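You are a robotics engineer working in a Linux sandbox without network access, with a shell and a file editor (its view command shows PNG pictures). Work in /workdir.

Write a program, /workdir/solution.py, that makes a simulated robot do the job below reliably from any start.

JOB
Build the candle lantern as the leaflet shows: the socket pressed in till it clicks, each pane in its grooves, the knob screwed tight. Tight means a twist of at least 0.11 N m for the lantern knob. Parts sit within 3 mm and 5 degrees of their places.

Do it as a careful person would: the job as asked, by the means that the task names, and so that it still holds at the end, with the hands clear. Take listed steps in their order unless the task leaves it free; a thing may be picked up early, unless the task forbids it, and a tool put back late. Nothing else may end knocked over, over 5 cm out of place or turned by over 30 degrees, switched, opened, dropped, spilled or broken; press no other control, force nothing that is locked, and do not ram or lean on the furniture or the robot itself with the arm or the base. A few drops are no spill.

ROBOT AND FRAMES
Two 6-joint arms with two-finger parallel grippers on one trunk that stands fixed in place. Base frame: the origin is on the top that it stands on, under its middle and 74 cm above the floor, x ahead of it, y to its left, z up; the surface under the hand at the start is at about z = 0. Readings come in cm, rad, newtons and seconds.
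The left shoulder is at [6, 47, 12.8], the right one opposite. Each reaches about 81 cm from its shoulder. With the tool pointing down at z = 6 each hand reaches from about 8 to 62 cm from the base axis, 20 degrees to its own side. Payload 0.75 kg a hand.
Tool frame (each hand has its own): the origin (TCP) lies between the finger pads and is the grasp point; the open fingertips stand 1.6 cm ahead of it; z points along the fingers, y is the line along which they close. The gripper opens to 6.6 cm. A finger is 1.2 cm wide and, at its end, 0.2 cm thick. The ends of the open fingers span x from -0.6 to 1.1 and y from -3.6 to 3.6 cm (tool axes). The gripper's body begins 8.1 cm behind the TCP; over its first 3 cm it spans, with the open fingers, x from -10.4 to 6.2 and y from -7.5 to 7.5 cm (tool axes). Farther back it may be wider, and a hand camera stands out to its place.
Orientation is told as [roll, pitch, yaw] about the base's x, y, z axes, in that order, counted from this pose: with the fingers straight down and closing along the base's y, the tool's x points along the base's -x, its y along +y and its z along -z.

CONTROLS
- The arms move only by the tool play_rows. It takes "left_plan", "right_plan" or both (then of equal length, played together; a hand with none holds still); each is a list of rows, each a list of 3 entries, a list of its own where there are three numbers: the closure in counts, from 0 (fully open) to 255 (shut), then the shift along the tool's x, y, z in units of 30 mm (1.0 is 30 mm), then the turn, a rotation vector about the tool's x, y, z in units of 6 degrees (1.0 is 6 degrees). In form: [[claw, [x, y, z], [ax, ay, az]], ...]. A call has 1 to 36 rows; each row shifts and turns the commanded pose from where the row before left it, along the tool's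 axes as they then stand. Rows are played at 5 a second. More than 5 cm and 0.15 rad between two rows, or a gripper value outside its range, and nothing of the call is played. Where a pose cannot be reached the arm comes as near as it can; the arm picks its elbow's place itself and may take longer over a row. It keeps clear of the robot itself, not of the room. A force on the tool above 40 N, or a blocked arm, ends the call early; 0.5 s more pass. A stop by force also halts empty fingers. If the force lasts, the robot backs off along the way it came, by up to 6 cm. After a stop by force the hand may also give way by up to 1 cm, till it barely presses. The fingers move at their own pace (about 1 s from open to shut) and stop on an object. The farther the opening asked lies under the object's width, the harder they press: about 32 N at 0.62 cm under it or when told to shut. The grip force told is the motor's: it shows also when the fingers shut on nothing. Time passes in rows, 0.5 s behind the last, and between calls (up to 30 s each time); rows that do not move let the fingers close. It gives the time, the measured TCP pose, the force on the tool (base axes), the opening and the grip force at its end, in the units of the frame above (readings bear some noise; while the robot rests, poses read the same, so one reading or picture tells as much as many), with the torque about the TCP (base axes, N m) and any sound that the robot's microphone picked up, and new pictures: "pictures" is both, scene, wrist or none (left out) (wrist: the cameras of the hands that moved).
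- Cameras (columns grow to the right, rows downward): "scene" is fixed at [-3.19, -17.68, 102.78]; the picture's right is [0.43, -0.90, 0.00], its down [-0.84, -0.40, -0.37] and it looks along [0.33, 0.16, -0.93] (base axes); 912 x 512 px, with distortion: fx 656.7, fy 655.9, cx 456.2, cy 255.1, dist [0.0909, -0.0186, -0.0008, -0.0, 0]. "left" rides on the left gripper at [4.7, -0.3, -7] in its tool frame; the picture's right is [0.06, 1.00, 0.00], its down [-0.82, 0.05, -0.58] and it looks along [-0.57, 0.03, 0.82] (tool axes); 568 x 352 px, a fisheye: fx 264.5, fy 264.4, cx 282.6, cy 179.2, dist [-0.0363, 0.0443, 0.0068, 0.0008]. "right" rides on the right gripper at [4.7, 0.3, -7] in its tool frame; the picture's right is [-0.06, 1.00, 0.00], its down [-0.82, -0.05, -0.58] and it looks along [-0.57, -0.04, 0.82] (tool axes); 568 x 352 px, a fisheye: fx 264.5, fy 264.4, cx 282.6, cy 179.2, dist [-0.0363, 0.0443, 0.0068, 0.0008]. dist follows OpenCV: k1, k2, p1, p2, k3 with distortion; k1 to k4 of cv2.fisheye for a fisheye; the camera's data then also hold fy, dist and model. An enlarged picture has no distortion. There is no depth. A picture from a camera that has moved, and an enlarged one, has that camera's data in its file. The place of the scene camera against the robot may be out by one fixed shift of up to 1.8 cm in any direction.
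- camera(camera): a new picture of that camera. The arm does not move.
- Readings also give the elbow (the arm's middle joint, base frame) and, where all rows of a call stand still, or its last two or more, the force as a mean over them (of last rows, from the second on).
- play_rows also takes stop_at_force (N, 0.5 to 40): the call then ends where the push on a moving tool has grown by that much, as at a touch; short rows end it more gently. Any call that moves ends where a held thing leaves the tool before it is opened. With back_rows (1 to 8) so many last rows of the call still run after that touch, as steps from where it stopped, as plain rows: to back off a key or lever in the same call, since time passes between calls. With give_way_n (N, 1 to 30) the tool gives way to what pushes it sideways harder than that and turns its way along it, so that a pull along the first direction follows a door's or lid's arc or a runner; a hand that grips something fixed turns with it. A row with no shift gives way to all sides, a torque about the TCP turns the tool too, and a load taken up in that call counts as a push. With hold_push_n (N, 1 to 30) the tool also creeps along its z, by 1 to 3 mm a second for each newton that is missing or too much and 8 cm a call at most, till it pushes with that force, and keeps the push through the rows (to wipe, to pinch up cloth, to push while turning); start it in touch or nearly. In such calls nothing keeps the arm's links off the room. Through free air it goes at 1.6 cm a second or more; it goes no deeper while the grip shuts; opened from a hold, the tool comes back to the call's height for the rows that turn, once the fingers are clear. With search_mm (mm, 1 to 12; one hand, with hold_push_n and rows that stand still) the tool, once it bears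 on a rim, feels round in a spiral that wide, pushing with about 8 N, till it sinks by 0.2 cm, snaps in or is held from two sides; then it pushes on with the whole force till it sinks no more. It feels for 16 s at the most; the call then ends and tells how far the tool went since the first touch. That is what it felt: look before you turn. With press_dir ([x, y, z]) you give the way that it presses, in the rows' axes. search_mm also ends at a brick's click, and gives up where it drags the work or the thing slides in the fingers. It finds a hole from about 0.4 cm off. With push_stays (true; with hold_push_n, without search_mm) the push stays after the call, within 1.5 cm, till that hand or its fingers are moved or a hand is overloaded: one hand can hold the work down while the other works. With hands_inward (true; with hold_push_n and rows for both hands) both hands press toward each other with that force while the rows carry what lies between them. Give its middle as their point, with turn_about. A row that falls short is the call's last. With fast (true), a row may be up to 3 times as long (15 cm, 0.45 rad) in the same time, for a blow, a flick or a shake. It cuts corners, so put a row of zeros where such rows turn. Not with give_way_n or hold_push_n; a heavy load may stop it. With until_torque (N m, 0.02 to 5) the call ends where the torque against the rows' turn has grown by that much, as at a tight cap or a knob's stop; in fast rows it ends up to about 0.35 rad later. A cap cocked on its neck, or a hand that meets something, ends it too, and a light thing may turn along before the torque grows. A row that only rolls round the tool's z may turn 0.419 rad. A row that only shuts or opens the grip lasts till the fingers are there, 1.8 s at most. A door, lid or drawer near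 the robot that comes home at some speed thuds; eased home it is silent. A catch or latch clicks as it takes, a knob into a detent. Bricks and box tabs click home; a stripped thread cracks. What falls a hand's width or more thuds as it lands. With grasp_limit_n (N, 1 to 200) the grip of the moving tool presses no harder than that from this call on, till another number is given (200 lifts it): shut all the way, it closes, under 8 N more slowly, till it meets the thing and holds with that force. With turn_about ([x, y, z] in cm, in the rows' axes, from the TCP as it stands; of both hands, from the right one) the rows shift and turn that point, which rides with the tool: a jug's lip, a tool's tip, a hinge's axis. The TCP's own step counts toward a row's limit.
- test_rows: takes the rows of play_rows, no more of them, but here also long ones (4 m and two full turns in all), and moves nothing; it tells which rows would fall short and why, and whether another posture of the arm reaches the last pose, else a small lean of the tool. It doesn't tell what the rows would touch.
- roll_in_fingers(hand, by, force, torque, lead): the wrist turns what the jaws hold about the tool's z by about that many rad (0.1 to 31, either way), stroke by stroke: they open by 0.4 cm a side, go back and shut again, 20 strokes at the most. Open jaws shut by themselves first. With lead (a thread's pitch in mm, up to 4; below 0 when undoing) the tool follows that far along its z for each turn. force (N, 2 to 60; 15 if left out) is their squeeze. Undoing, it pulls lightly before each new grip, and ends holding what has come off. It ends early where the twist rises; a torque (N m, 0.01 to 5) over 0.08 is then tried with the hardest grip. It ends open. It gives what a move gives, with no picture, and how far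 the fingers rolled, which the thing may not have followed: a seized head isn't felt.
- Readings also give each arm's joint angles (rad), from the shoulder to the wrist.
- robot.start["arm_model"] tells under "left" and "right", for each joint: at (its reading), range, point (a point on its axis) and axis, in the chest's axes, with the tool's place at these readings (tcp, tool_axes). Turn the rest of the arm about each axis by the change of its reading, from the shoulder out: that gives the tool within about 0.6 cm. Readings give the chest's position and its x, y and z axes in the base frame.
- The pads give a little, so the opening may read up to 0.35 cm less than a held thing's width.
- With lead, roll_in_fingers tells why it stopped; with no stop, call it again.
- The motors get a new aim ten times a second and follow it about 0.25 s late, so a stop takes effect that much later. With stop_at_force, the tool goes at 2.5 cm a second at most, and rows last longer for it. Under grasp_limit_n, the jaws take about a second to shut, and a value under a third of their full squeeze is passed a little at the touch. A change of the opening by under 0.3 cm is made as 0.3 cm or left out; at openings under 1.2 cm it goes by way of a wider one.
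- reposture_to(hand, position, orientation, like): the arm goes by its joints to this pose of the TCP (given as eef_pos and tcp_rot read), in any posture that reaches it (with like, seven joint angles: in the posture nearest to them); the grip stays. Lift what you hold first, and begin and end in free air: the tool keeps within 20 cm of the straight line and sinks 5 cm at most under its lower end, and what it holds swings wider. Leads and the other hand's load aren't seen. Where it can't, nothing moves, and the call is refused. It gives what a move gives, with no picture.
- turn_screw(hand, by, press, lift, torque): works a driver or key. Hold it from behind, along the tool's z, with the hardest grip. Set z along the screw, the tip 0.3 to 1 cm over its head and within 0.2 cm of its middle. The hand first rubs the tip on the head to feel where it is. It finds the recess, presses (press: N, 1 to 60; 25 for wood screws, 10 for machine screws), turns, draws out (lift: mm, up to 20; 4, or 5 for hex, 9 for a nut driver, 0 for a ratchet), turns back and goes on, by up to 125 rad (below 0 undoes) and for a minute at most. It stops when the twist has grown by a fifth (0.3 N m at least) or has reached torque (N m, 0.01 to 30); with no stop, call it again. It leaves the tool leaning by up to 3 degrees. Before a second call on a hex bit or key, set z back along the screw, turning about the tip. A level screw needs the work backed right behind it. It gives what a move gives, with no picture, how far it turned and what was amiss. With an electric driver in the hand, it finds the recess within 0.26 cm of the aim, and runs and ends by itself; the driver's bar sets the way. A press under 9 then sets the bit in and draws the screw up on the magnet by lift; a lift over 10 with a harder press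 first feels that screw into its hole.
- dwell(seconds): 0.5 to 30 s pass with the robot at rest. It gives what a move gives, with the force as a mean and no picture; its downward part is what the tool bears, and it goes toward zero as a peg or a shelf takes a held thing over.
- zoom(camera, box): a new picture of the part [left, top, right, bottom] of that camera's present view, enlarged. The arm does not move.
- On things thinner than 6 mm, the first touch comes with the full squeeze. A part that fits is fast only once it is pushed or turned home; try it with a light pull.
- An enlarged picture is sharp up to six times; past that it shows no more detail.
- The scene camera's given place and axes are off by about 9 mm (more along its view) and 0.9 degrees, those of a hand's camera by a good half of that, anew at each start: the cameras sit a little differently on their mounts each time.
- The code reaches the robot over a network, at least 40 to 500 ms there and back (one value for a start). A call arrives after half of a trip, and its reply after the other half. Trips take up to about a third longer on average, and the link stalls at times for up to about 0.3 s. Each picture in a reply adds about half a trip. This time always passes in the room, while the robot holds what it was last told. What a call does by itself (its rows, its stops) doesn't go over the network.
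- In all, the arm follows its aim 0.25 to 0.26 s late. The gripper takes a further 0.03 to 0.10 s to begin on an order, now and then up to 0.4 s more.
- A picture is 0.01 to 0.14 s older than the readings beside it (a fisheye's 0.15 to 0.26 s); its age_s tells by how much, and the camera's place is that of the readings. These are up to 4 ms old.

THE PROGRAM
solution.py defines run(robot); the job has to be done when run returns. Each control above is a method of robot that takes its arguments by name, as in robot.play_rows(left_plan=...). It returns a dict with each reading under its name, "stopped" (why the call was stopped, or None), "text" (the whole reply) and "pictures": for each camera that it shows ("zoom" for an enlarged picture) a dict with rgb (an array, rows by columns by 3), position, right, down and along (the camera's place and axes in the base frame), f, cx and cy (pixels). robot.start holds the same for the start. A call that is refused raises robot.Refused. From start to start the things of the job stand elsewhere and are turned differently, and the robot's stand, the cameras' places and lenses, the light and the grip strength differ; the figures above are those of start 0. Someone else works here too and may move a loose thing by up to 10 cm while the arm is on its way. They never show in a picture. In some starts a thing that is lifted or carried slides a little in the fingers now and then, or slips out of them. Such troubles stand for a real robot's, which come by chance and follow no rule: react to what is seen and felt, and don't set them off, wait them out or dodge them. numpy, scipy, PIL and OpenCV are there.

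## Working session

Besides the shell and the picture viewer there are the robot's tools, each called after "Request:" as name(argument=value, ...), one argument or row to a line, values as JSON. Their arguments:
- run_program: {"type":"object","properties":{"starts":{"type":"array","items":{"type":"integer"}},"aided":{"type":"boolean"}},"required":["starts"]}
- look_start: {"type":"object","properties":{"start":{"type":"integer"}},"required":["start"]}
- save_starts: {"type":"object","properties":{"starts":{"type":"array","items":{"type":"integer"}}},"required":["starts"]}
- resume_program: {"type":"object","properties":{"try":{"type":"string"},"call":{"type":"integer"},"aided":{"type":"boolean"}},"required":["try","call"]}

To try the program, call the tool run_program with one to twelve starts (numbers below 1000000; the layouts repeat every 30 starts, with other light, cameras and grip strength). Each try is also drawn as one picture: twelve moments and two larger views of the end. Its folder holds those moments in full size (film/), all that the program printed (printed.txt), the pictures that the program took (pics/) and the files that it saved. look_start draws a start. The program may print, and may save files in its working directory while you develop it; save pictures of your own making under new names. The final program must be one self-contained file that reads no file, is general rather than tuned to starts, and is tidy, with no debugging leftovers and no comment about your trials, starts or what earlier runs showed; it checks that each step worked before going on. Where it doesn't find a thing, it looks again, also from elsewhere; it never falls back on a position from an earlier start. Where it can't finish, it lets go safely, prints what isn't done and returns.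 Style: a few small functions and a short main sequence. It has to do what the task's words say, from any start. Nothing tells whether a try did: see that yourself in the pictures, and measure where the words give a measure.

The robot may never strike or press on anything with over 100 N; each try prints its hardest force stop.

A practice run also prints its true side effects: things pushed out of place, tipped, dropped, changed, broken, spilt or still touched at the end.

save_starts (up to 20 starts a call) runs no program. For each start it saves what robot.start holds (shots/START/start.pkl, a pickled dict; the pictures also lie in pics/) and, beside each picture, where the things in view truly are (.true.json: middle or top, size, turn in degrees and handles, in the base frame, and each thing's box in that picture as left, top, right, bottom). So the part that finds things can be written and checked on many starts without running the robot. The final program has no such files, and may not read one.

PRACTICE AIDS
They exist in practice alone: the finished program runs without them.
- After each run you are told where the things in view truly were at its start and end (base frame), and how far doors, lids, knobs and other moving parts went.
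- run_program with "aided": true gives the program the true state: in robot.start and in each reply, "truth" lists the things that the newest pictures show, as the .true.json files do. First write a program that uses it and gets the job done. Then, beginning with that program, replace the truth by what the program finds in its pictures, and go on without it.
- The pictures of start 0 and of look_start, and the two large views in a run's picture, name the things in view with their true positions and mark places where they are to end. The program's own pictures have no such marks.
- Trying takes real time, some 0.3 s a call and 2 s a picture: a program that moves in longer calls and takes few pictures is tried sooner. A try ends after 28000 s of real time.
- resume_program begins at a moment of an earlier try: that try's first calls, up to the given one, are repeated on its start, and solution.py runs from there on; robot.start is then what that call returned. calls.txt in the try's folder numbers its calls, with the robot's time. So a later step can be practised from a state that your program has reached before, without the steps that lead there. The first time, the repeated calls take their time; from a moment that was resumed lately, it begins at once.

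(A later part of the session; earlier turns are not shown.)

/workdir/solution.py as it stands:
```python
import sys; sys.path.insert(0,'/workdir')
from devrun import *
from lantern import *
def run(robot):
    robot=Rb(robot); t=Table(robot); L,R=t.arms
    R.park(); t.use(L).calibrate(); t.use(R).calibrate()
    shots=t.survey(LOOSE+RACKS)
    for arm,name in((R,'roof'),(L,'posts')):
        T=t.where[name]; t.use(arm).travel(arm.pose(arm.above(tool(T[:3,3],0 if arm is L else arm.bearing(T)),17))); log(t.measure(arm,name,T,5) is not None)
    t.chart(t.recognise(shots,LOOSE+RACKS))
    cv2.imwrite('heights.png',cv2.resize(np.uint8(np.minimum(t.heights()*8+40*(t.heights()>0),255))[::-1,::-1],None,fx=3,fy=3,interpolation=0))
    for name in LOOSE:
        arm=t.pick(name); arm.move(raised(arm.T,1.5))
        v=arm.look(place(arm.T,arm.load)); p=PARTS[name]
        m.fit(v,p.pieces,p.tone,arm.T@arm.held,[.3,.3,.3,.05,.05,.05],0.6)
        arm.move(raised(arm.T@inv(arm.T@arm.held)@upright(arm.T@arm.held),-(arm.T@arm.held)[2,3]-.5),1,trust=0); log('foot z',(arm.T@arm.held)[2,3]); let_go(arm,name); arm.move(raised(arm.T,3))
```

View /workdir/tmp/a.png

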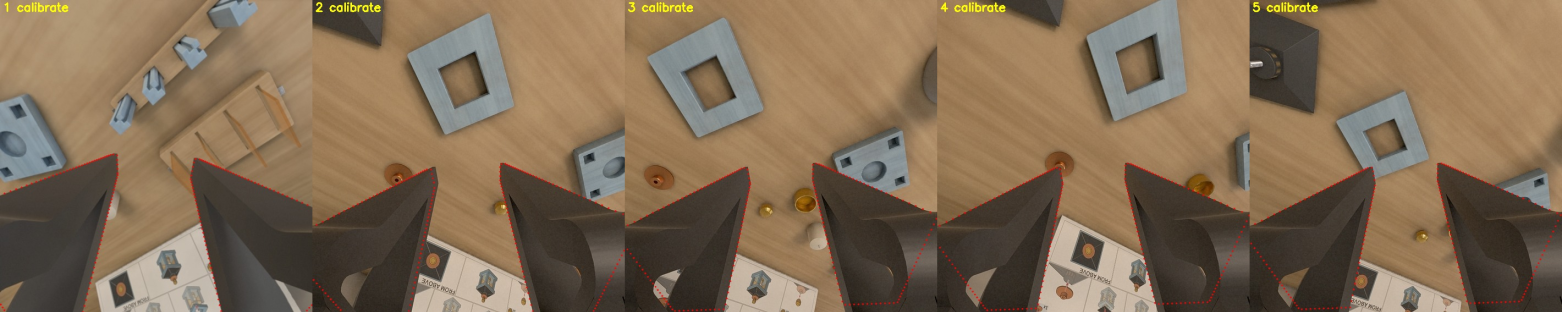

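```bash
cd /workdir && ls && wc -l lantern.py devrun.py solution.py
```

```text
__pycache__
core.py
dev.py
devrun.py
lantern.py
pics
runs
shots
solution.py
start0
tmp
vis.py
  641 lantern.py
   41 devrun.py
   16 solution.py
  698 total
```

```bash
cd /workdir && sed -n 1,330p lantern.py
```

```text
"""Builds the candle lantern. Lengths are in cm; poses are 4x4 matrices in the base frame."""
from collections import namedtuple

import cv2
import numpy as np
from scipy.spatial.transform import Rotation

QUARTER = np.pi / 2
DOWN = np.diag([-1.0, 1.0, -1.0])


class Trouble(Exception):
    """A step did not work out."""


# ---------------------------------------------------------------- geometry

def frame(p=(0, 0, 0), R=np.eye(3)):
    T = np.eye(4)
    T[:3, :3], T[:3, 3] = R, p
    return T


def rot(v):
    return cv2.Rodrigues(np.array(v, float))[0]


def rotvec(T):
    return Rotation.from_matrix(T[:3, :3]).as_rotvec()


def spin(yaw, p=(0, 0, 0)):
    return frame(p, rot([0, 0, yaw]))


def tool(p, yaw=0.0, lean=0.0):
    return frame(p, rot([0, 0, yaw]) @ rot([0, lean, 0]) @ DOWN)


def inv(T):
    return frame(-T[:3, :3].T @ T[:3, 3], T[:3, :3].T)


def apply(T, P):
    return np.asarray(P, float) @ T[:3, :3].T + T[:3, 3]


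def place(T, pieces):
    return [apply(T, piece) for piece in pieces]


def raised(T, dz):
    return frame((0, 0, dz)) @ T


def nudged(T, step):
    return frame(T[:3, 3] + step[:3], rot(step[3:]) @ T[:3, :3])


def offset(T, start):
    return np.r_[T[:3, 3] - start[:3, 3], rotvec(T @ inv(start))]


def heading(T):
    return np.arctan2(-T[0, 1], T[1, 1])


def upright(T):
    return spin(heading(T), T[:3, 3])


def norm(v):
    return np.linalg.norm(v, axis=-1)


def wrap(angle):
    return (angle + np.pi) % (2 * np.pi) - np.pi


# ---------------------------------------------------------------- the kit

def block(hx, hy, z0, z1, x=0.0, y=0.0):
    return np.array([[x + a * hx, y + b * hy, z] for a in (-1, 1) for b in (-1, 1) for z in (z0, z1)])


def turned(*profile):
    a = np.arange(48) * np.pi / 24
    return np.vstack([np.c_[r * np.cos(a), r * np.sin(a), np.full(48, z)] for r, z in profile])


def fingers(gap):
    sections = [((-0.24, 0.74), (0, 0.22), 1.6), ((-2.1, 1.95), (0.49, 2.38), -3.9)]
    one = np.array([[x, gap / 2 + y, z] for xs, ys, z in sections for x in xs for y in ys])
    return [one, one * [1, -1, 1]]


# A tone weighs log(red, green, blue) so that the part is brighter than what lies behind it.
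BLUE, BRASS, RED, PALE, DARK = (-1, 0, 1), (0, 1, -1), (2, -2, 0), (-1.5, 0, 1.5), (0, -1, 0)
# A colour is a range of log(red / green), log(blue / green) and log(green), less those of the table.
LIGHT_BLUE = (-0.6, 0.3, -0.9), (-0.27, 0.7, 0.9)
WOOD = (-0.09, -0.14, -0.9), (0.09, 0.14, 0.6)
ROW = (np.arange(4) - 1.5) * 4.6

# pieces: convex hulls, from the middle of the foot; sides: turns that look alike; grasp: y and z of the TCP
Part = namedtuple("Part", "pieces tone colour sides grasp width", defaults=(1, None, 0))
PARTS = {
    "base": Part([block(5.6, 5.6, 0, 2.2)], BLUE, LIGHT_BLUE, 4, (3.83, 3.0), 3.55),
    "socket": Part([turned((2.1, 0), (2.1, 2.6))], BRASS, ((-0.1, -2, -2), (0.5, -0.25, 1)), 24, (0, 3.05), 4.2),
    "candle": Part([turned((1.8, 0), (1.8, 5))], PALE, ((-0.27, 0.1, -0.2), (-0.07, 0.36, 1)), 24, (0, 4.7), 3.6),
    "post": Part([block(0.8, 0.8, 0, 10)], BLUE, LIGHT_BLUE, 1, (0, 9.7), 1.6),
    "pane": Part([block(3.55, 0.15, 0, 7.8)], RED, None, 2, (0, 7.6), 0.3),
    "crown": Part([block(5.6, 1.465, 0, 1.8, y=s) for s in (-4.135, 4.135)]
                  + [block(1.465, 5.6, 0, 1.8, x=s) for s in (-4.135, 4.135)], BLUE, LIGHT_BLUE, 4, (4.135, 2.0), 2.93),
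    "roof": Part([np.vstack([block(5.2, 5.2, 0.6, 0.8), block(1.6, 1.6, 2.5, 2.6)]), turned((1.6, 2.6), (1.6, 4.45))],
                 DARK, ((-0.33, 0.15, -2), (-0.1, 0.45, -0.45)), 4, (0, 4.6), 3.2),
    "cowl": Part([turned((2.5, 0), (2.5, 0.1), (0.8, 0.9)), turned((0.8, 0.9), (0.8, 1.6))],
                 RED, ((0.13, -0.6, -1.6), (0.6, 0.05, 0.8)), 24, (0, 2.45), 1.6),
    "knob": Part([turned((0.8, 0), (0.8, 0.7)), turned((1.3, 0.7), (1.3, 1.8), (0.75, 2.3))],
                 BRASS, ((0, -1.3, -1), (0.24, -0.2, 1)), 24, (0, 2.3), 2.6),
    "posts": Part([block(0.8, 0.8, 2, 10.5, y=y) for y in ROW], BLUE, LIGHT_BLUE),
    "panes": Part([block(3.55, 0.15, 2, 8.3, y=y) for y in ROW], RED, ((0.12, -1, -1), (0.6, -0.1, 0.4))),
}
LOOSE = ("base", "socket", "candle", "crown", "roof", "cowl", "knob")
RACKS = ("posts", "panes")


# ---------------------------------------------------------------- seeing

def sample(image, u, outside=0.0):
    grid = np.ascontiguousarray(u, np.float32).reshape(len(u), -1, 2)
    values = cv2.remap(image, grid, None, cv2.INTER_LINEAR, borderValue=[outside] * 4)
    return values.reshape(u.shape[:-1] + image.shape[2:])


def within(colours, colour):
    return np.all((colours > colour[0]) & (colours < colour[1]), axis=-1)


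class View:
    """A picture, the pose of its camera and the pieces that hide a part of it."""

    def __init__(self, picture, camera, hidden=()):
        self.picture, self.camera, self.hidden = picture, camera, list(hidden)
        self.log = np.log(picture["rgb"].astype(np.float32) + 6)

    def pixels(self, P):
        x, y, z = apply(inv(self.camera), P).T
        lens = self.picture
        if lens.get("model") == "fisheye":
            r = np.hypot(x, y) + 1e-9
            angle = np.minimum(np.arctan2(r, z), 1.5)
            scale = angle * np.polyval(np.r_[lens["dist"][::-1], 1], angle ** 2) / r
        else:
            scale = 1 / np.maximum(z, 0.5)
        return np.c_[lens["f"] * x * scale + lens["cx"], lens.get("fy", lens["f"]) * y * scale + lens["cy"]]

    def contour(self, piece):
        """Points along the silhouette of a convex piece, with their pixels and outward normals."""
        hull = cv2.convexHull(self.pixels(piece).astype(np.float32), returnPoints=False).ravel()
        ring = piece[np.r_[hull, hull[0]]]
        along = np.r_[0, np.cumsum(np.minimum(norm(np.diff(self.pixels(ring), axis=0)), 600))]
        s = np.linspace(0, along[-1], max(24, int(along[-1] / 4)), endpoint=False) + 0.5
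        P, ahead = (np.column_stack([np.interp(s + d, along, c) for c in ring.T]) for d in (0, 0.01))
        u = self.pixels(P)
        tangent = self.pixels(ahead) - u
        return P, u, np.c_[tangent[:, 1], -tangent[:, 0]] / (norm(tangent)[:, None] + 1e-12)

    def mask(self, pieces, grow=0):
        mask = np.zeros(self.log.shape[:2], np.uint8)
        for piece in pieces:
            cv2.fillPoly(mask, [np.round(self.contour(piece)[1] * 8).astype(np.int32)], 1, shift=3)
        return cv2.dilate(mask, np.ones((2 * grow + 1,) * 2, np.uint8))

    def outline(self, pieces, blocked):
        """The silhouette of several pieces together, and the share of it that is in sight."""
        P, u, n = (np.vstack(c) for c in zip(*map(self.contour, pieces)))
        outer = sample(self.mask(pieces), u + 2.5 * n) == 0
        keep = outer & (sample(blocked, u, 1) == 0)
        return P[keep], u[keep], n[keep], keep.sum() / max(outer.sum(), 1)

    def colours(self):
        C = cv2.GaussianBlur(self.log @ np.float32([[1, 0, 0], [-1, -1, 1], [0, 1, 0]]), (0, 0), 0.7)
        wood = within(C, ((0.2, -0.57, 3.8), (0.4, -0.31, 6)))
        return C - (np.median(C[wood], axis=0) if wood.any() else 0)

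    def on_plane(self, image, grid):
        u = self.pixels(grid.reshape(-1, 3)).reshape(*grid.shape[:2], 2)
        return sample(np.uint8(image) & (1 - self.mask(self.hidden, 2)), u)


def search(view, shade, blocked, pieces, T, reach, turns):
    """The shift over the table and the turn at which an outline meets the most edges."""
    radius = reach * view.picture["f"] / norm(T[:3, 3] - view.camera[:3, 3])
    step = max(radius / 12, 1.0)
    slope = np.dstack(np.gradient(cv2.GaussianBlur(shade, (0, 0), step / 1.5))[::-1]) * (1 - blocked[..., None]) * (1 + step)
    shifts = np.mgrid[-radius:radius + 0.1:step, -radius:radius + 0.1:step].reshape(2, -1).T
    most, best = 0, T
    for G in (T @ spin(turn) for turn in turns):
        P, u, n, _ = view.outline(place(G, pieces), blocked * 0)
        if len(P) >= 10:
            few = slice(None, None, len(P) // 80 + 1)
            votes = np.clip(-(sample(slope, u[few, None] + shifts) * n[few, None]).sum(2), -0.1, 0.2).mean(0)
            J = (view.pixels(P.mean(0) + np.eye(3)[:2] * 0.1) - view.pixels(P.mean(0)[None])).T / 0.1
            if votes.max() > most:
                most, best = votes.max(), frame(np.r_[np.linalg.solve(J, shifts[votes.argmax()]), 0]) @ G
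    return best


def edges(shade, u, n, span):
    """The steepest fall of the shade along each normal, and whether it is a clear one."""
    s = np.arange(-span - 2, span + 3)
    profile = sample(shade, u[:, None] + s[:, None] * n[:, None])
    fall = (profile[:, :-2] - profile[:, 2:]) / 2
    i, k = (fall * np.exp(-(s[1:-1] / span) ** 2 / 2))[:, 1:-1].argmax(1) + 1, np.arange(len(u))
    a, b, c = fall[k, i - 1], fall[k, i], fall[k, i + 1]
    distance = s[i + 1] + np.clip((a - c) / np.minimum(a - 2 * b + c, -1e-6) / 2, -1, 1)
    return u + distance[:, None] * n, (b > 0.03) & (b >= a) & (b >= c)


def fit(view, pieces, tone, T, spread, reach=0, turns=(0,), hidden=()):
    """Lays the outline of a model on the picture. Gives its pose and the shares of it that match and are in sight."""
    shade = cv2.GaussianBlur(view.log @ np.float32(tone), (0, 0), 1.0)
    blocked = view.mask(view.hidden + list(hidden), 4)
    blocked[:3] = blocked[-3:] = blocked[:, :3] = blocked[:, -3:] = 1
    if reach:
        T = search(view, shade, blocked, pieces, T, reach, turns)
    start, prior = T, 1 / np.array(spread) ** 2
    for span in (14, 8, 5, 3, 3):
        P, u, n, seen = view.outline(place(T, pieces), blocked)
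        if len(P) < 10:
            return T, 0.0, 0.0
        edge, clear = edges(shade, u, n, span)
        P = apply(inv(T), P)

        def miss(T):
            return ((view.pixels(apply(T, P)) - edge) * n).sum(1)
        for _ in range(4):
            r = miss(T)
            J = np.array([(miss(nudged(T, e * 1e-4)) - r) / 1e-4 for e in np.eye(6)]).T
            w = clear / (1 + (4 * r / span) ** 2) / (span / 3) ** 2
            T = nudged(T, -np.linalg.solve(J.T @ (J * w[:, None]) + np.diag(prior), J.T @ (w * r) + prior * offset(T, start)))
    return T, np.mean(clear & (abs(miss(T)) < 1.2)), seen


def likeness(view, name, T):
    """How well the colours inside, around and at the middle of an outline suit the part."""
    part, colours = PARTS[name], view.colours()
    pieces, free = place(T, part.pieces), view.mask(view.hidden, 3) == 0
    inside, around = (view.mask(pieces) > 0) & free, (view.mask(pieces, 7) > view.mask(pieces, 3)) & free
    if not inside.any() or not around.any():
        return 0.0
    score = within(colours[inside], part.colour).mean() * within(colours[around], WOOD).mean()
    middle = (view.mask(place(T, [block(1, 1, 1, 1.1)])) > 0) & free
    if name in ("base", "crown") and middle.any():
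        score *= abs((name == "base") - within(colours[middle], WOOD).mean())
    return score


def sightings(view, name):
    """Scores and poses of the patches in a view that could be the part."""
    part, corners = PARTS[name], np.vstack(PARTS[name].pieces)
    grid = np.mgrid[-36:36:0.25, -36:36:0.25, 0:1][..., 0].transpose(1, 2, 0) + np.r_[view.camera[:2, 3], corners[:, 2].mean()]
    patches = cv2.morphologyEx(view.on_plane(within(view.colours(), part.colour), grid), cv2.MORPH_OPEN, np.ones((2, 2)))
    labels = cv2.connectedComponents(cv2.dilate(patches, np.ones((1, 17 if name in RACKS else 1))))[1]
    sizes = np.bincount(labels.ravel())[1:] / 16 / (0.8 * np.ptp(corners[:, 0]) * np.ptp(corners[:, 1]))
    found = []
    for k in 1 + np.flatnonzero(abs(np.log(sizes)) < 1.1):
        T, match, seen = fit(view, part.pieces, part.tone, frame(grid[labels == k].mean(0) * [1, 1, 0]),
                             [2, 2, 0.7, 0.04, 0.04, 0.1], 3, np.arange(12 if part.sides == 4 else 1) * QUARTER / 12)
        if seen > 0.5:
            found.append((match * seen ** 0.5 * likeness(view, name, T) * np.exp(-(T[2, 3] / 2.5) ** 2), T))
    return found


# ---------------------------------------------------------------- an arm

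JOINTS = [0, 1, 3, 4, 5, 6]
FRICTION = np.array([1.5, 12, 8, 3, 4, 3.5]) / 1000


class Arm:
    """Moves one arm along joint paths, making up for its friction and for the lean of its wrist."""

    def __init__(self, robot, name):
        self.robot, self.name, self.side = robot, name, 1 if name == "left" else -1
        model, chest = robot.start["arm_model"][name], np.array(robot.start["chest position"])
        self.axes = np.array(model["axis"])[JOINTS]
        self.axes /= norm(self.axes)[:, None]
        self.points = np.array(model["point"])[JOINTS] + chest
        self.q0, self.limits = np.array(model["at"])[JOINTS], np.array(model["range"])[JOINTS]
        self.T0 = frame(model["tcp"] + chest, Rotation.from_matrix(np.array(model["tool_axes"]).T).as_matrix())
        self.shoulder, self.lens = self.points[1], robot.start["pictures"][name]
        self.claw, self.lean, self.way, self.load = 0, np.zeros(2), np.zeros(6), []
        self.read(robot.start)
        self.aim = self.q
        axes = Rotation.from_matrix(np.c_[self.lens["right"], self.lens["down"], self.lens["along"]]).as_matrix()
        self.eye = inv(self.T) @ frame(self.lens["position"], axes)

    def read(self, reply):
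        self.reply, self.gap = reply, reply[self.name + "_finger_gap"]
        told = frame(reply[self.name + "_eef_pos"], Rotation.from_euler("xyz", reply[self.name + "_tcp_rot"]).as_matrix() @ DOWN)
        self.q = np.array(reply[self.name + "_joint angles"])[JOINTS]
        T, J = self.chain(self.q)
        self.q = self.q + np.linalg.solve(J.T @ J + 1e-3 * np.eye(6), J.T @ offset(told, T))

    def chain(self, q):
        T, axes, points = np.eye(4), [], []
        for axis, point, angle in zip(self.axes, self.points, q - self.q0):
            axes.append(T[:3, :3] @ axis)
            points.append(apply(T, point))
            T = T @ frame(point - rot(axis * angle) @ point, rot(axis * angle))
        T = T @ self.T0
        return T, np.c_[np.cross(axes, T[:3, 3] - np.array(points)), axes].T

    def pose(self, q):
        T, J = self.chain(q)
        return nudged(T, np.r_[0, 0, 0, J[3:, 3:5] @ self.lean])

    @property
    def T(self):
        return self.pose(self.q)

    def ik(self, goal, q=None):
        if q is None:
            bearing = self.bearing(goal)
            q = np.array([bearing * self.axes[0, 2], 0, 1.4, 0, 1.7, wrap(heading(goal) - bearing) * np.sign(self.axes[5, 2])])
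        for _ in range(25):
            T, J = self.chain(q)
            error = offset(goal, nudged(T, np.r_[0, 0, 0, J[3:, 3:5] @ self.lean]))
            if norm(error[:3]) < 0.003 and norm(error[3:]) < 1e-4:
```

```bash
cd /workdir && sed -n 330,660p lantern.py; echo ------; cat devrun.py; echo ------; cat solution.py
```

```text
            if norm(error[:3]) < 0.003 and norm(error[3:]) < 1e-4:
                return q if np.all((q > self.limits[:, 0] + 0.05) & (q < self.limits[:, 1] - 0.05)) else None
            step = np.linalg.lstsq(J, error, rcond=None)[0]
            q = q + step / max(1, abs(step).max() / 0.4)
        return None

    def bearing(self, T):
        return np.arctan2(*(T[:2, 3] - self.shoulder[:2])[::-1])

    def level(self, T):
        """Learns the lean of the wrist from the seen pose of a level thing, and gives that pose anew."""
        seen = inv(self.T) @ T
        for _ in range(3):
            axes, error = self.chain(self.q)[1][3:5, 3:5], np.cross((self.T @ seen)[:3, 2], [0, 0, 1])[:2]
            self.lean = self.lean + np.linalg.solve(axes.T @ axes + 0.01 * np.eye(2), axes.T @ error)
        return upright(self.T @ seen)

    def play(self, commands, **options):
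        rows = []
        for a, b in zip([self.aim] + commands, commands):
            step = offset(self.chain(b)[0], self.chain(a)[0])
            poses = [self.chain(q)[0] for q in np.linspace(a, b, 2 + int(max(norm(step[:3]) / 4.5, norm(step[3:]) / 0.14)))]
            steps = [inv(before) @ after for before, after in zip(poses, poses[1:])]
            rows += [[self.claw, list(s[:3, 3] / 3), list(rotvec(s) / np.radians(6))] for s in steps]
        self.aim = commands[-1]
        for i in range(0, len(rows), 36):
            self.read(self.robot.play_rows(**{self.name + "_plan": rows[i:i + 36]}, **options))
            if self.reply["stopped"]:
                self.aim = self.q
                break

    def follow(self, path, trust=1.0, **options):
        """Leads each joint by its friction; that share of the miss that is trusted is made up for from now on."""
        commands = []
        for a, b in zip([self.q] + path, path):
            self.way = np.where(abs(b - a) > 1e-4, np.sign(b - a), self.way)
            commands.append(b + self.way * FRICTION)
        self.play(commands + commands[-1:], **options)
        if not self.reply["stopped"]:
            self.aim = self.aim + trust * (self.q - path[-1])

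    def line(self, q, goal, pace=2.5):
        begin = self.pose(q)
        step = offset(goal, begin)
        path = [q]
        for s in eased(max(norm(step[:3]) / pace, norm(step[3:]) / 0.1)):
            path.append(self.ik(nudged(begin, s * step), path[-1]))
            if path[-1] is None:
                raise Trouble("a pose is out of reach")
        return path[1:]

    def move(self, goal, pace=2.5, **options):
        self.follow(self.line(self.q, goal, pace), **options)

    def above(self, T, height):
        """The joints for a pose at that height over T, drawn in toward the shoulder as far as it must be."""
        inward = np.r_[self.shoulder[:2] - T[:2, 3], 0]
        for s in np.arange(0, 0.5, 0.02):
            q = self.ik(frame(s * inward) @ raised(T, max(height - T[2, 3], 0)))
            if q is not None and q[2] > 0.35:
                return q
        raise Trouble("a pose is out of reach")

    def travel(self, goal, height=24):
        """Up, across and down to the goal."""
        up, over = self.above(self.T, height), self.above(goal, height)
        path = self.line(self.q, self.pose(up))
        a, b = (self.pose(q)[:3, 3] - self.shoulder for q in (up, over))
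        for s in eased(max(norm(b - a) / 3, norm(over - up) / 0.1)):
            q, p = path[-1] if s == 0 else up + s * (over - up), a + s * (b - a)
            p[:2] *= max(1, min(norm(a[:2]), norm(b[:2]), 25) / norm(p[:2]))
            there = self.ik(frame(self.shoulder + p, self.pose(q)[:3, :3]), q)
            path.append(q if there is None else there)
        self.follow(path + self.line(over, goal))

    def land(self, goal, tolerance=0.04, tries=6):
        """Comes down on the goal from the same side each time, until it is met."""
        for attempt in range(tries):
            start = self.line(self.q, raised(goal, 1.2))[-1] + [0.008, 0, 0, 0.015, 0, 0.015]
            end = self.ik(goal, start)
            if end is None:
                raise Trouble("a pose is out of reach")
            self.follow([(self.q + start) / 2, start, start] + list(np.linspace(start, end, 4)[1:]), 1.0 if attempt == 0 else 0.6)
            miss = self.misplaced(goal)
            if miss < tolerance * (1 + attempt / 4):
                break

    def misplaced(self, goal):
        """How far to the side the low points of the load, or the TCP, are from where they would be at the goal."""
        P = np.vstack(self.load + [np.zeros((0 if self.load else 1, 3))])
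        P = P[P[:, 2] > P[:, 2].max() - 0.7]
        return norm((apply(self.T, P) - apply(goal, P))[:, :2]).max()

    def grip(self, gap):
        self.claw = float(np.clip(255 * (1 - gap / 6.6), 0, 255))
        self.play([self.aim])

    def view(self, picture, q=None):
        T = self.pose(self.q if q is None else q)
        return View(picture, T @ self.eye, place(T, fingers(self.gap)))

    def look(self, pieces=None):
        """The whole picture, or an enlarged one of these pieces."""
        if pieces is None:
            return self.view(self.robot.camera(camera=self.name)["pictures"][self.name])
        size = np.array(self.lens["rgb"].shape[1::-1])
        u = np.clip(self.view(self.lens).pixels(np.vstack(pieces)), 0, size)
        side = int(np.clip(np.ptp(u, axis=0).max() + 50, 140, size[1]))
        left, top = np.clip((u.min(0) + u.max(0) - side) / 2, 0, size - side).astype(int).tolist()
        return self.view(self.robot.zoom(camera=self.name, box=[left, top, left + side, top + side])["pictures"]["zoom"])

    def calibrate(self):
        """Finds where the camera truly sits from the outline of the fingers."""
        self.grip(3.3)
        for x, y in ((26, 25), (20, 18), (32, 30), (18, 28)):
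            self.travel(tool((x, y * self.side, 26), -self.side * QUARTER / 2))
            view = self.look(place(self.T, [block(2, 4, 1, 2)]))
            view.hidden = []
            T, match, _ = fit(view, fingers(self.gap), DARK, self.T, [0.5, 0.5, 0.5, 0.002, 0.002, 0.005], 1.8)
            if match > 0.7:
                self.eye = inv(T) @ view.camera
                return self.grip(6.6)
        raise Trouble("the fingers are not seen")

    def park(self):
        self.travel(tool((26, 55 * self.side, 30), -self.side * QUARTER / 2))


def eased(length):
    s = np.linspace(0, 1, int(length) + 3)[1:]
    return s / 2 + (1 - np.cos(np.pi * s)) / 4


# ---------------------------------------------------------------- the table

CELL = 0.5
GRID = np.mgrid[-15:75:CELL, -80:60:CELL, 0:1][..., 0].transpose(1, 2, 0)
SURVEY = {"left": (38, 28, 18, 8), "right": (-9, -20, -31, -42, -53, -64)}


def stamp(heights, pieces, grow=0):
    """Enters the tops of these pieces in a height map."""
    for piece in pieces:
        cells = np.zeros(heights.shape, np.uint8)
        cv2.fillConvexPoly(cells, cv2.convexHull(np.int32(np.round((piece - GRID[0, 0])[:, 1::-1] / CELL))), 1)
        heights = np.maximum(heights, cv2.dilate(cells, np.ones((2 * int(grow / CELL) + 1,) * 2)) * piece[:, 2].max())
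    return heights


def room(taken):
    return cv2.distanceTransform(np.uint8(~taken), cv2.DIST_L2, 5) * CELL


def clearance(tops, G, gap):
    """The distance from the hand, coming down to the pose G, to the nearest of these points."""
    P = apply(inv(G), tops[norm(tops[:, :2] - G[:2, 3]) < 18])
    boxes = [(-0.9, 1.3, gap / 2 + 1, 1.6), (-2.3, 2.3, gap / 2 + 2.6, -1.2), (3, 7, 3, -5.8), (-3, 3, 7.8, -7.8), (-10.6, 0, 4, -8.1)]
    return min(norm(np.maximum(np.c_[np.maximum(x0 - P[:, 0], P[:, 0] - x1), abs(P[:, 1]) - y, P[:, 2] - z], 0)).min(initial=9)
               for x0, x1, y, z in boxes)


def strain(arm, G, tops, gap):
    """What speaks against working at the pose G: a stretched arm, a wound-up wrist, things in the way."""
    stretch = norm(apply(raised(G, 4), [0, 0, -20]) - arm.shoulder)
    roll = abs(wrap(heading(G) - arm.bearing(G)))
    return (max(stretch - 55, 0) ** 2 / 2 + stretch / 50 + roll ** 2 / 4 + 1000 * (stretch > 59.6 or roll > 2.8)
            + 8 * max(2 - clearance(tops, G, gap), 0) ** 2)


def turns_of(name):
    return [spin(2 * np.pi * k / PARTS[name].sides) for k in range(PARTS[name].sides)]


class Table:
    """What is known of the things on the table, and the hands that fetch them."""

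    def __init__(self, robot):
        self.arms = Arm(robot, "left"), Arm(robot, "right")
        self.where, self.built, self.busy = {}, [], None
        self.fixed = np.zeros(GRID.shape[:2])

    def use(self, arm):
        if self.busy not in (None, arm):
            self.busy.park()
        self.busy = arm
        return arm

    def survey(self, names):
        """Sweeps both cameras over the table and notes the best sighting of each of these parts."""
        shots = []
        for arm in self.arms:
            self.use(arm).grip(6.6)
            for y in SURVEY[arm.name]:
                arm.travel(tool((25, y, 32), -arm.side * QUARTER))
                shots.append((arm, arm.look().picture, arm.q))
        self.recognise(shots, names)
        return shots

    def recognise(self, shots, names):
        views = [arm.view(picture, q) for arm, picture, q in shots]
        for name in names:
            found = [(score, T) for view in views for score, T in sightings(view, name) if score > 0.15 and T[1, 3] < 46]
            if found:
                self.where[name] = spin(heading(max(found, key=lambda f: f[0])[1]), max(found, key=lambda f: f[0])[1][:3, 3] * [1, 1, 0])
        return views

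    def chart(self, views):
        """Whatever is not bare table or a part is taken to rise steeply from its rim."""
        bare = np.zeros(GRID.shape[:2], bool)
        for view in views:
            wood = cv2.erode(np.uint8(within(view.colours(), WOOD)), np.ones((3, 3)))
            bare |= (view.on_plane(wood, GRID) > 0) & (norm(GRID[..., :2] - view.camera[:2, 3]) < 48)
        bare |= stamp(self.fixed * 0, self.pieces(self.where), 3) > 0
        self.fixed = np.minimum(3 * room(bare), 27) * (cv2.morphologyEx(np.uint8(~bare), cv2.MORPH_OPEN, np.ones((5, 5))) > 0)

    def pieces(self, names):
        return [piece for name in names for piece in place(self.where[name], PARTS[name].pieces)]

    def lantern(self, tone=None):
        """The pieces of the parts built so far, from the foot of the base."""
        return [piece for name, seat in self.built if tone in (None, PARTS[name].tone) for piece in place(seat, PARTS[name].pieces)]

    def heights(self, without=()):
        pieces = self.pieces(set(self.where) - set(without))
        if "base" not in without:
            pieces += place(self.where["base"], self.lantern())
        return stamp(self.fixed, pieces)

    def tops(self, without=()):
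        heights = self.heights(without)
        return np.c_[GRID[heights > 0][:, :2], heights[heights > 0]]

    def measure(self, arm, name, T, reach=2.5):
        """The pose of a part on the table from close by, or None."""
        part = PARTS[name]
        view = arm.look(place(T, part.pieces))
        flat = part.sides == 4 or name == "posts"
        T, match, seen = fit(view, part.pieces, part.tone, T, [1, 1, 1, 0.05, 0.05, 0.1] if flat else [1, 1, 0.2, 0.003, 0.003, 0.1],
                             reach, np.arange(-2, 3) * 0.06 if flat else (0,))
        if match < 0.55 or seen < 0.45 or abs(T[2, 3]) > 1.5 or likeness(view, name, T) < 0.3:
            return None
        return arm.level(T) if flat else upright(T)

    def find_again(self, arm, name):
        """Looks for a part around where it was, then all over the table."""
        arm.grip(6.6)
        was = self.where[name]
        for turn in (0, 1.2, -1.2):
            arm.travel(arm.pose(arm.above(tool(was[:3, 3], arm.bearing(was) + turn), 27)))
            found = [f for f in sightings(arm.look(), name) if f[0] > 0.25 and norm(f[1][:2, 3] - was[:2, 3]) < 20]
            if found:
                T = max(found, key=lambda f: f[0])[1]
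                self.where[name] = spin(heading(T), T[:3, 3] * [1, 1, 0])
                return
        self.survey([name])

    def best_grasp(self, name, T, tops, arms):
        """The arm, and the pose of its hand on the part, that suit best."""
        part = PARTS[name]
        holds = [turn @ tool((0, *part.grasp), yaw, lean) @ frame((-0.25, 0, 0)) for turn in turns_of(name)
                 for yaw in ((0, np.pi) if part.grasp[0] else (0,)) for lean in (0, -0.15, -0.3, -0.45, 0.15, 0.3)]
        return min(((arm, hold) for arm in arms for hold in holds), key=lambda c: strain(c[0], T @ c[1], tops, opening(name))
                   + 12 * norm(c[1][:2, 2]) + 0.5 * (c[0] is not self.busy))

    def pick(self, name):
        for _ in range(5):
            arm, hold = self.best_grasp(name, self.where[name], self.tops([name]), self.arms)
            self.use(arm).grip(6.6)
            arm.travel(arm.pose(arm.above(self.where[name] @ hold, hold[2, 3] + (11 if PARTS[name].sides == 4 else 6))))
            T = self.measure(arm, name, self.where[name])
            if T is not None and take(arm, name, T, hold):
                return arm
            self.find_again(arm, name)
        raise Trouble(f"the {name} could not be picked up")


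def opening(name):
    return min(PARTS[name].width + (1.3 if name in ("post", "base", "crown") else 2), 6.6)


def hold_as(arm, name, held):
    arm.held, arm.load = held, place(held, PARTS[name].pieces)


def take(arm, name, T, hold):
    """Closes the hand on a part at T and lifts it. Tells whether it is held."""
    part, goal = PARTS[name], T @ hold
    over = np.vstack(part.pieces)[:, 2].max() + 2 - part.grasp[1]
    arm.grip(opening(name))
    arm.land(raised(goal, over), 0.1)
    arm.move(goal, 1, trust=0)
    if abs(arm.T[2, 3] - goal[2, 3]) > 0.1:
        arm.move(raised(goal, np.clip(goal[2, 3] - arm.T[2, 3], -0.3, 0.3)), trust=0)
    if arm.T[2, 3] < goal[2, 3] + 0.5:
        arm.grip(0)
        seen = inv(arm.T) @ T
        hold_as(arm, name, frame((seen[0, 3], inv(hold)[1, 3], seen[2, 3]), inv(hold)[:3, :3]))
        if holds(arm, name):
            arm.move(raised(arm.T, 2.2), 1)
            return True
        let_go(arm, name)
    arm.move(raised(arm.T, over + 1))
    return False


def holds(arm, name):
    return -0.45 < arm.gap - PARTS[name].width < 0.25 and arm.gap > 0.08


def let_go(arm, name):
    arm.grip(opening(name))
    arm.load = []
------
"""dev hooks: logs fits, landings; saves overlays"""
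import lantern as m, numpy as np, cv2, os, pickle, sys, traceback
np.set_printoptions(precision=2,suppress=True,linewidth=200)
os.makedirs('ov',exist_ok=True); LOG=open('log.txt','w'); N=[0]; CALL=[0]; TIME=[0]
def log(*a): print('%3d %4.0f'%(CALL[0],TIME[0]),*a,file=LOG,flush=True)
class Rb:
    def __init__(s,r): s.r=r; s.start=r.start
    def __getattr__(s,k):
        f=getattr(s.r,k)
        if not callable(f): return f
        def g(**kw):
            r=f(**kw); CALL[0]+=1; TIME[0]=r.get('time',TIME[0])
            if r.get('stopped'): log('STOPPED',k,r['stopped'])
            if k not in('play_rows','zoom','camera') or any(x in kw for x in('hold_push_n','until_torque')): log('TEXT',k,' | '.join(l for l in r['text'].split('\n') if not l.startswith(('left_','right_','chest','time'))))
            else:
                for l in r['text'].split('\n'):
                    if any(w in l.lower() for w in('sound','click','thud','heard','crack')): log('SOUND',l)
            return r
        return g
_fit=m.fit
def fit(view,pieces,tone,T,spread,*a,**k):
    G,match,seen=_fit(view,pieces,tone,T,spread,*a,**k); who=sys._getframe(1).f_code.co_name
    if who!='sightings':
        N[0]+=1; d=m.offset(G,T); nm=sys._getframe(1).f_locals.get('name','')
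        log('fit#%d'%N[0],who,nm,'p',G[:3,3],'d',d[:3],np.degrees(d[3:]),'match %.2f seen %.2f f %.0f'%(match,seen,view.picture['f']))
        im=(255*(view.picture['rgb']/255.)**.65).astype(np.uint8)
        for u in view.outline(m.place(G,pieces),view.mask(view.hidden+list(k.get('hidden',())),4))[1][::2]: cv2.circle(im,tuple((u*8).round().astype(int)),8,(255,0,0),-1,cv2.LINE_AA,3)
        cv2.putText(im,'%d %s %s'%(N[0],who,nm),(5,20),0,.7,(255,255,0),2); cv2.imwrite('ov/%03d.jpg'%N[0],im[...,::-1],[1,92])
        pickle.dump((who,nm,CALL[0],{x:y for x,y in view.picture.items() if x!='rgb'},cv2.imencode('.png',view.picture['rgb'])[1],view.camera,view.hidden,pieces,tone,T,spread,a,k,G),open('ov/%03d.pkl'%N[0],'wb'))
    return G,match,seen
m.fit=fit
def wrapm(cls,name,after):
    f=getattr(cls,name)
    def g(*a,**k):
        c=CALL[0]; r=f(*a,**k); after(r,CALL[0]-c,*a,**k); return r
    setattr(cls,name,g)
wrapm(m.Arm,'land',lambda r,n,s,goal,*a,**k: log(' land',s.name,'n',n,'miss %.3f'%s.misplaced(goal),'dz %.2f'%(s.T[2,3]-goal[2,3])))
wrapm(m.Arm,'grip',lambda r,n,s,gap: gap==0 and log(' grip',s.name,s.gap,s.reply[s.name+'_finger_force'],s.T[:3,3]))
wrapm(m.Arm,'level',lambda r,n,s,T: log(' lean',s.name,np.degrees(s.lean)))
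wrapm(m.Arm,'move',lambda r,n,s,goal,*a,**k: k.get('trust',1)==0 and log(' push',s.name,'miss',m.offset(s.T,goal)[:3],'F',s.reply[s.name+'_wrist_force']))
wrapm(m.Table,'recognise',lambda r,n,s,*a: log('where',{k:T[:2,3].round(1).tolist() for k,T in s.where.items()}))
------
import sys; sys.path.insert(0,'/workdir')
from devrun import *
from lantern import *
def run(robot):
    robot=Rb(robot); t=Table(robot); L,R=t.arms
    R.park(); t.use(L).calibrate(); t.use(R).calibrate()
    shots=t.survey(LOOSE+RACKS)
    for arm,name in((R,'roof'),(L,'posts')):
        T=t.where[name]; t.use(arm).travel(arm.pose(arm.above(tool(T[:3,3],0 if arm is L else arm.bearing(T)),17))); log(t.measure(arm,name,T,5) is not None)
    t.chart(t.recognise(shots,LOOSE+RACKS))
    cv2.imwrite('heights.png',cv2.resize(np.uint8(np.minimum(t.heights()*8+40*(t.heights()>0),255))[::-1,::-1],None,fx=3,fy=3,interpolation=0))
    for name in LOOSE:
        arm=t.pick(name); arm.move(raised(arm.T,1.5))
        v=arm.look(place(arm.T,arm.load)); p=PARTS[name]
        m.fit(v,p.pieces,p.tone,arm.T@arm.held,[.3,.3,.3,.05,.05,.05],0.6)
        arm.move(raised(arm.T@inv(arm.T@arm.held)@upright(arm.T@arm.held),-(arm.T@arm.held)[2,3]-.5),1,trust=0); log('foot z',(arm.T@arm.held)[2,3]); let_go(arm,name); arm.move(raised(arm.T,3))
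```

```bash
cd /workdir && cat runs/015_start30/log.txt; cat tmp/ov.py; cat tmp/ld.py; ls runs; python tmp/ov.py 015 3 0.7 1-5
```

```text
  5   14 fit#1 calibrate  p [26.16 25.11 26.02] d [0.06 0.09 0.09] [0.13 0.18 0.02] match 0.89 seen 0.58 f 395
 10   28 fit#2 calibrate  p [ 26.9  -24.63  25.29] d [ 0.72  0.26 -0.51] [-0.03 -0.08  1.27] match 0.60 seen 0.73 f 378
 12   32 fit#3 calibrate  p [ 20.81 -17.49  24.92] d [ 0.82  0.48 -0.98] [ 0.01 -0.14  0.35] match 0.63 seen 0.94 f 378
 14   36 fit#4 calibrate  p [ 32.66 -29.52  25.02] d [ 0.81  0.49 -1.03] [ 0.   -0.13  0.31] match 0.62 seen 0.97 f 378
 16   40 fit#5 calibrate  p [ 18.78 -27.78  25.06] d [ 0.84  0.5  -1.06] [-0.   -0.13  0.24] match 0.61 seen 0.98 f 378
import sys,glob; sys.path.insert(0,'/workdir/tmp')
from ld import *
d=sorted(glob.glob('/workdir/runs/*'+sys.argv[1]+'*'))[-1]; ids=[]
for a in sys.argv[4:]:
    ids+=list(range(int(a.split('-')[0]),int(a.split('-')[-1])+1))
grid([cv2.imread(d+'/ov/%03d.jpg'%i)[...,::-1] for i in ids],int(sys.argv[2]),'/workdir/tmp/a.png',float(sys.argv[3]))
import sys,glob,pickle; sys.path.insert(0,'/workdir')
import numpy as np,cv2
np.set_printoptions(linewidth=200,suppress=True,precision=2)
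RUNS=sorted(glob.glob('/workdir/runs/01[34]_start*/scan.pkl'))
def load(f): return pickle.load(open(f,'rb'))
def grid(ims,cols,out,scale=1):
    h=max(i.shape[0] for i in ims); w=max(i.shape[1] for i in ims); rows=(len(ims)+cols-1)//cols
    M=np.zeros((rows*h,cols*w,3),np.uint8)
    for k,i in enumerate(ims):
        if i.ndim==2: i=np.dstack([i]*3)
        M[k//cols*h:k//cols*h+i.shape[0],k%cols*w:k%cols*w+i.shape[1]]=i
    if scale!=1: M=cv2.resize(M,None,fx=scale,fy=scale,interpolation=cv2.INTER_AREA if scale<1 else cv2.INTER_CUBIC)
    cv2.imwrite(out,M[...,::-1])
002_start1
004_start1
005_start1
006_start1
007_start0
008_start0
009_start11
010_start11
011_start11
012_start1
012_start2
012_start3
012_start4
012_start5
012_start7
013_start1
013_start5
014_start35
014_start37
014_start42
014_start50
014_start51
014_start52
014_start54
014_start55
015_start30
```

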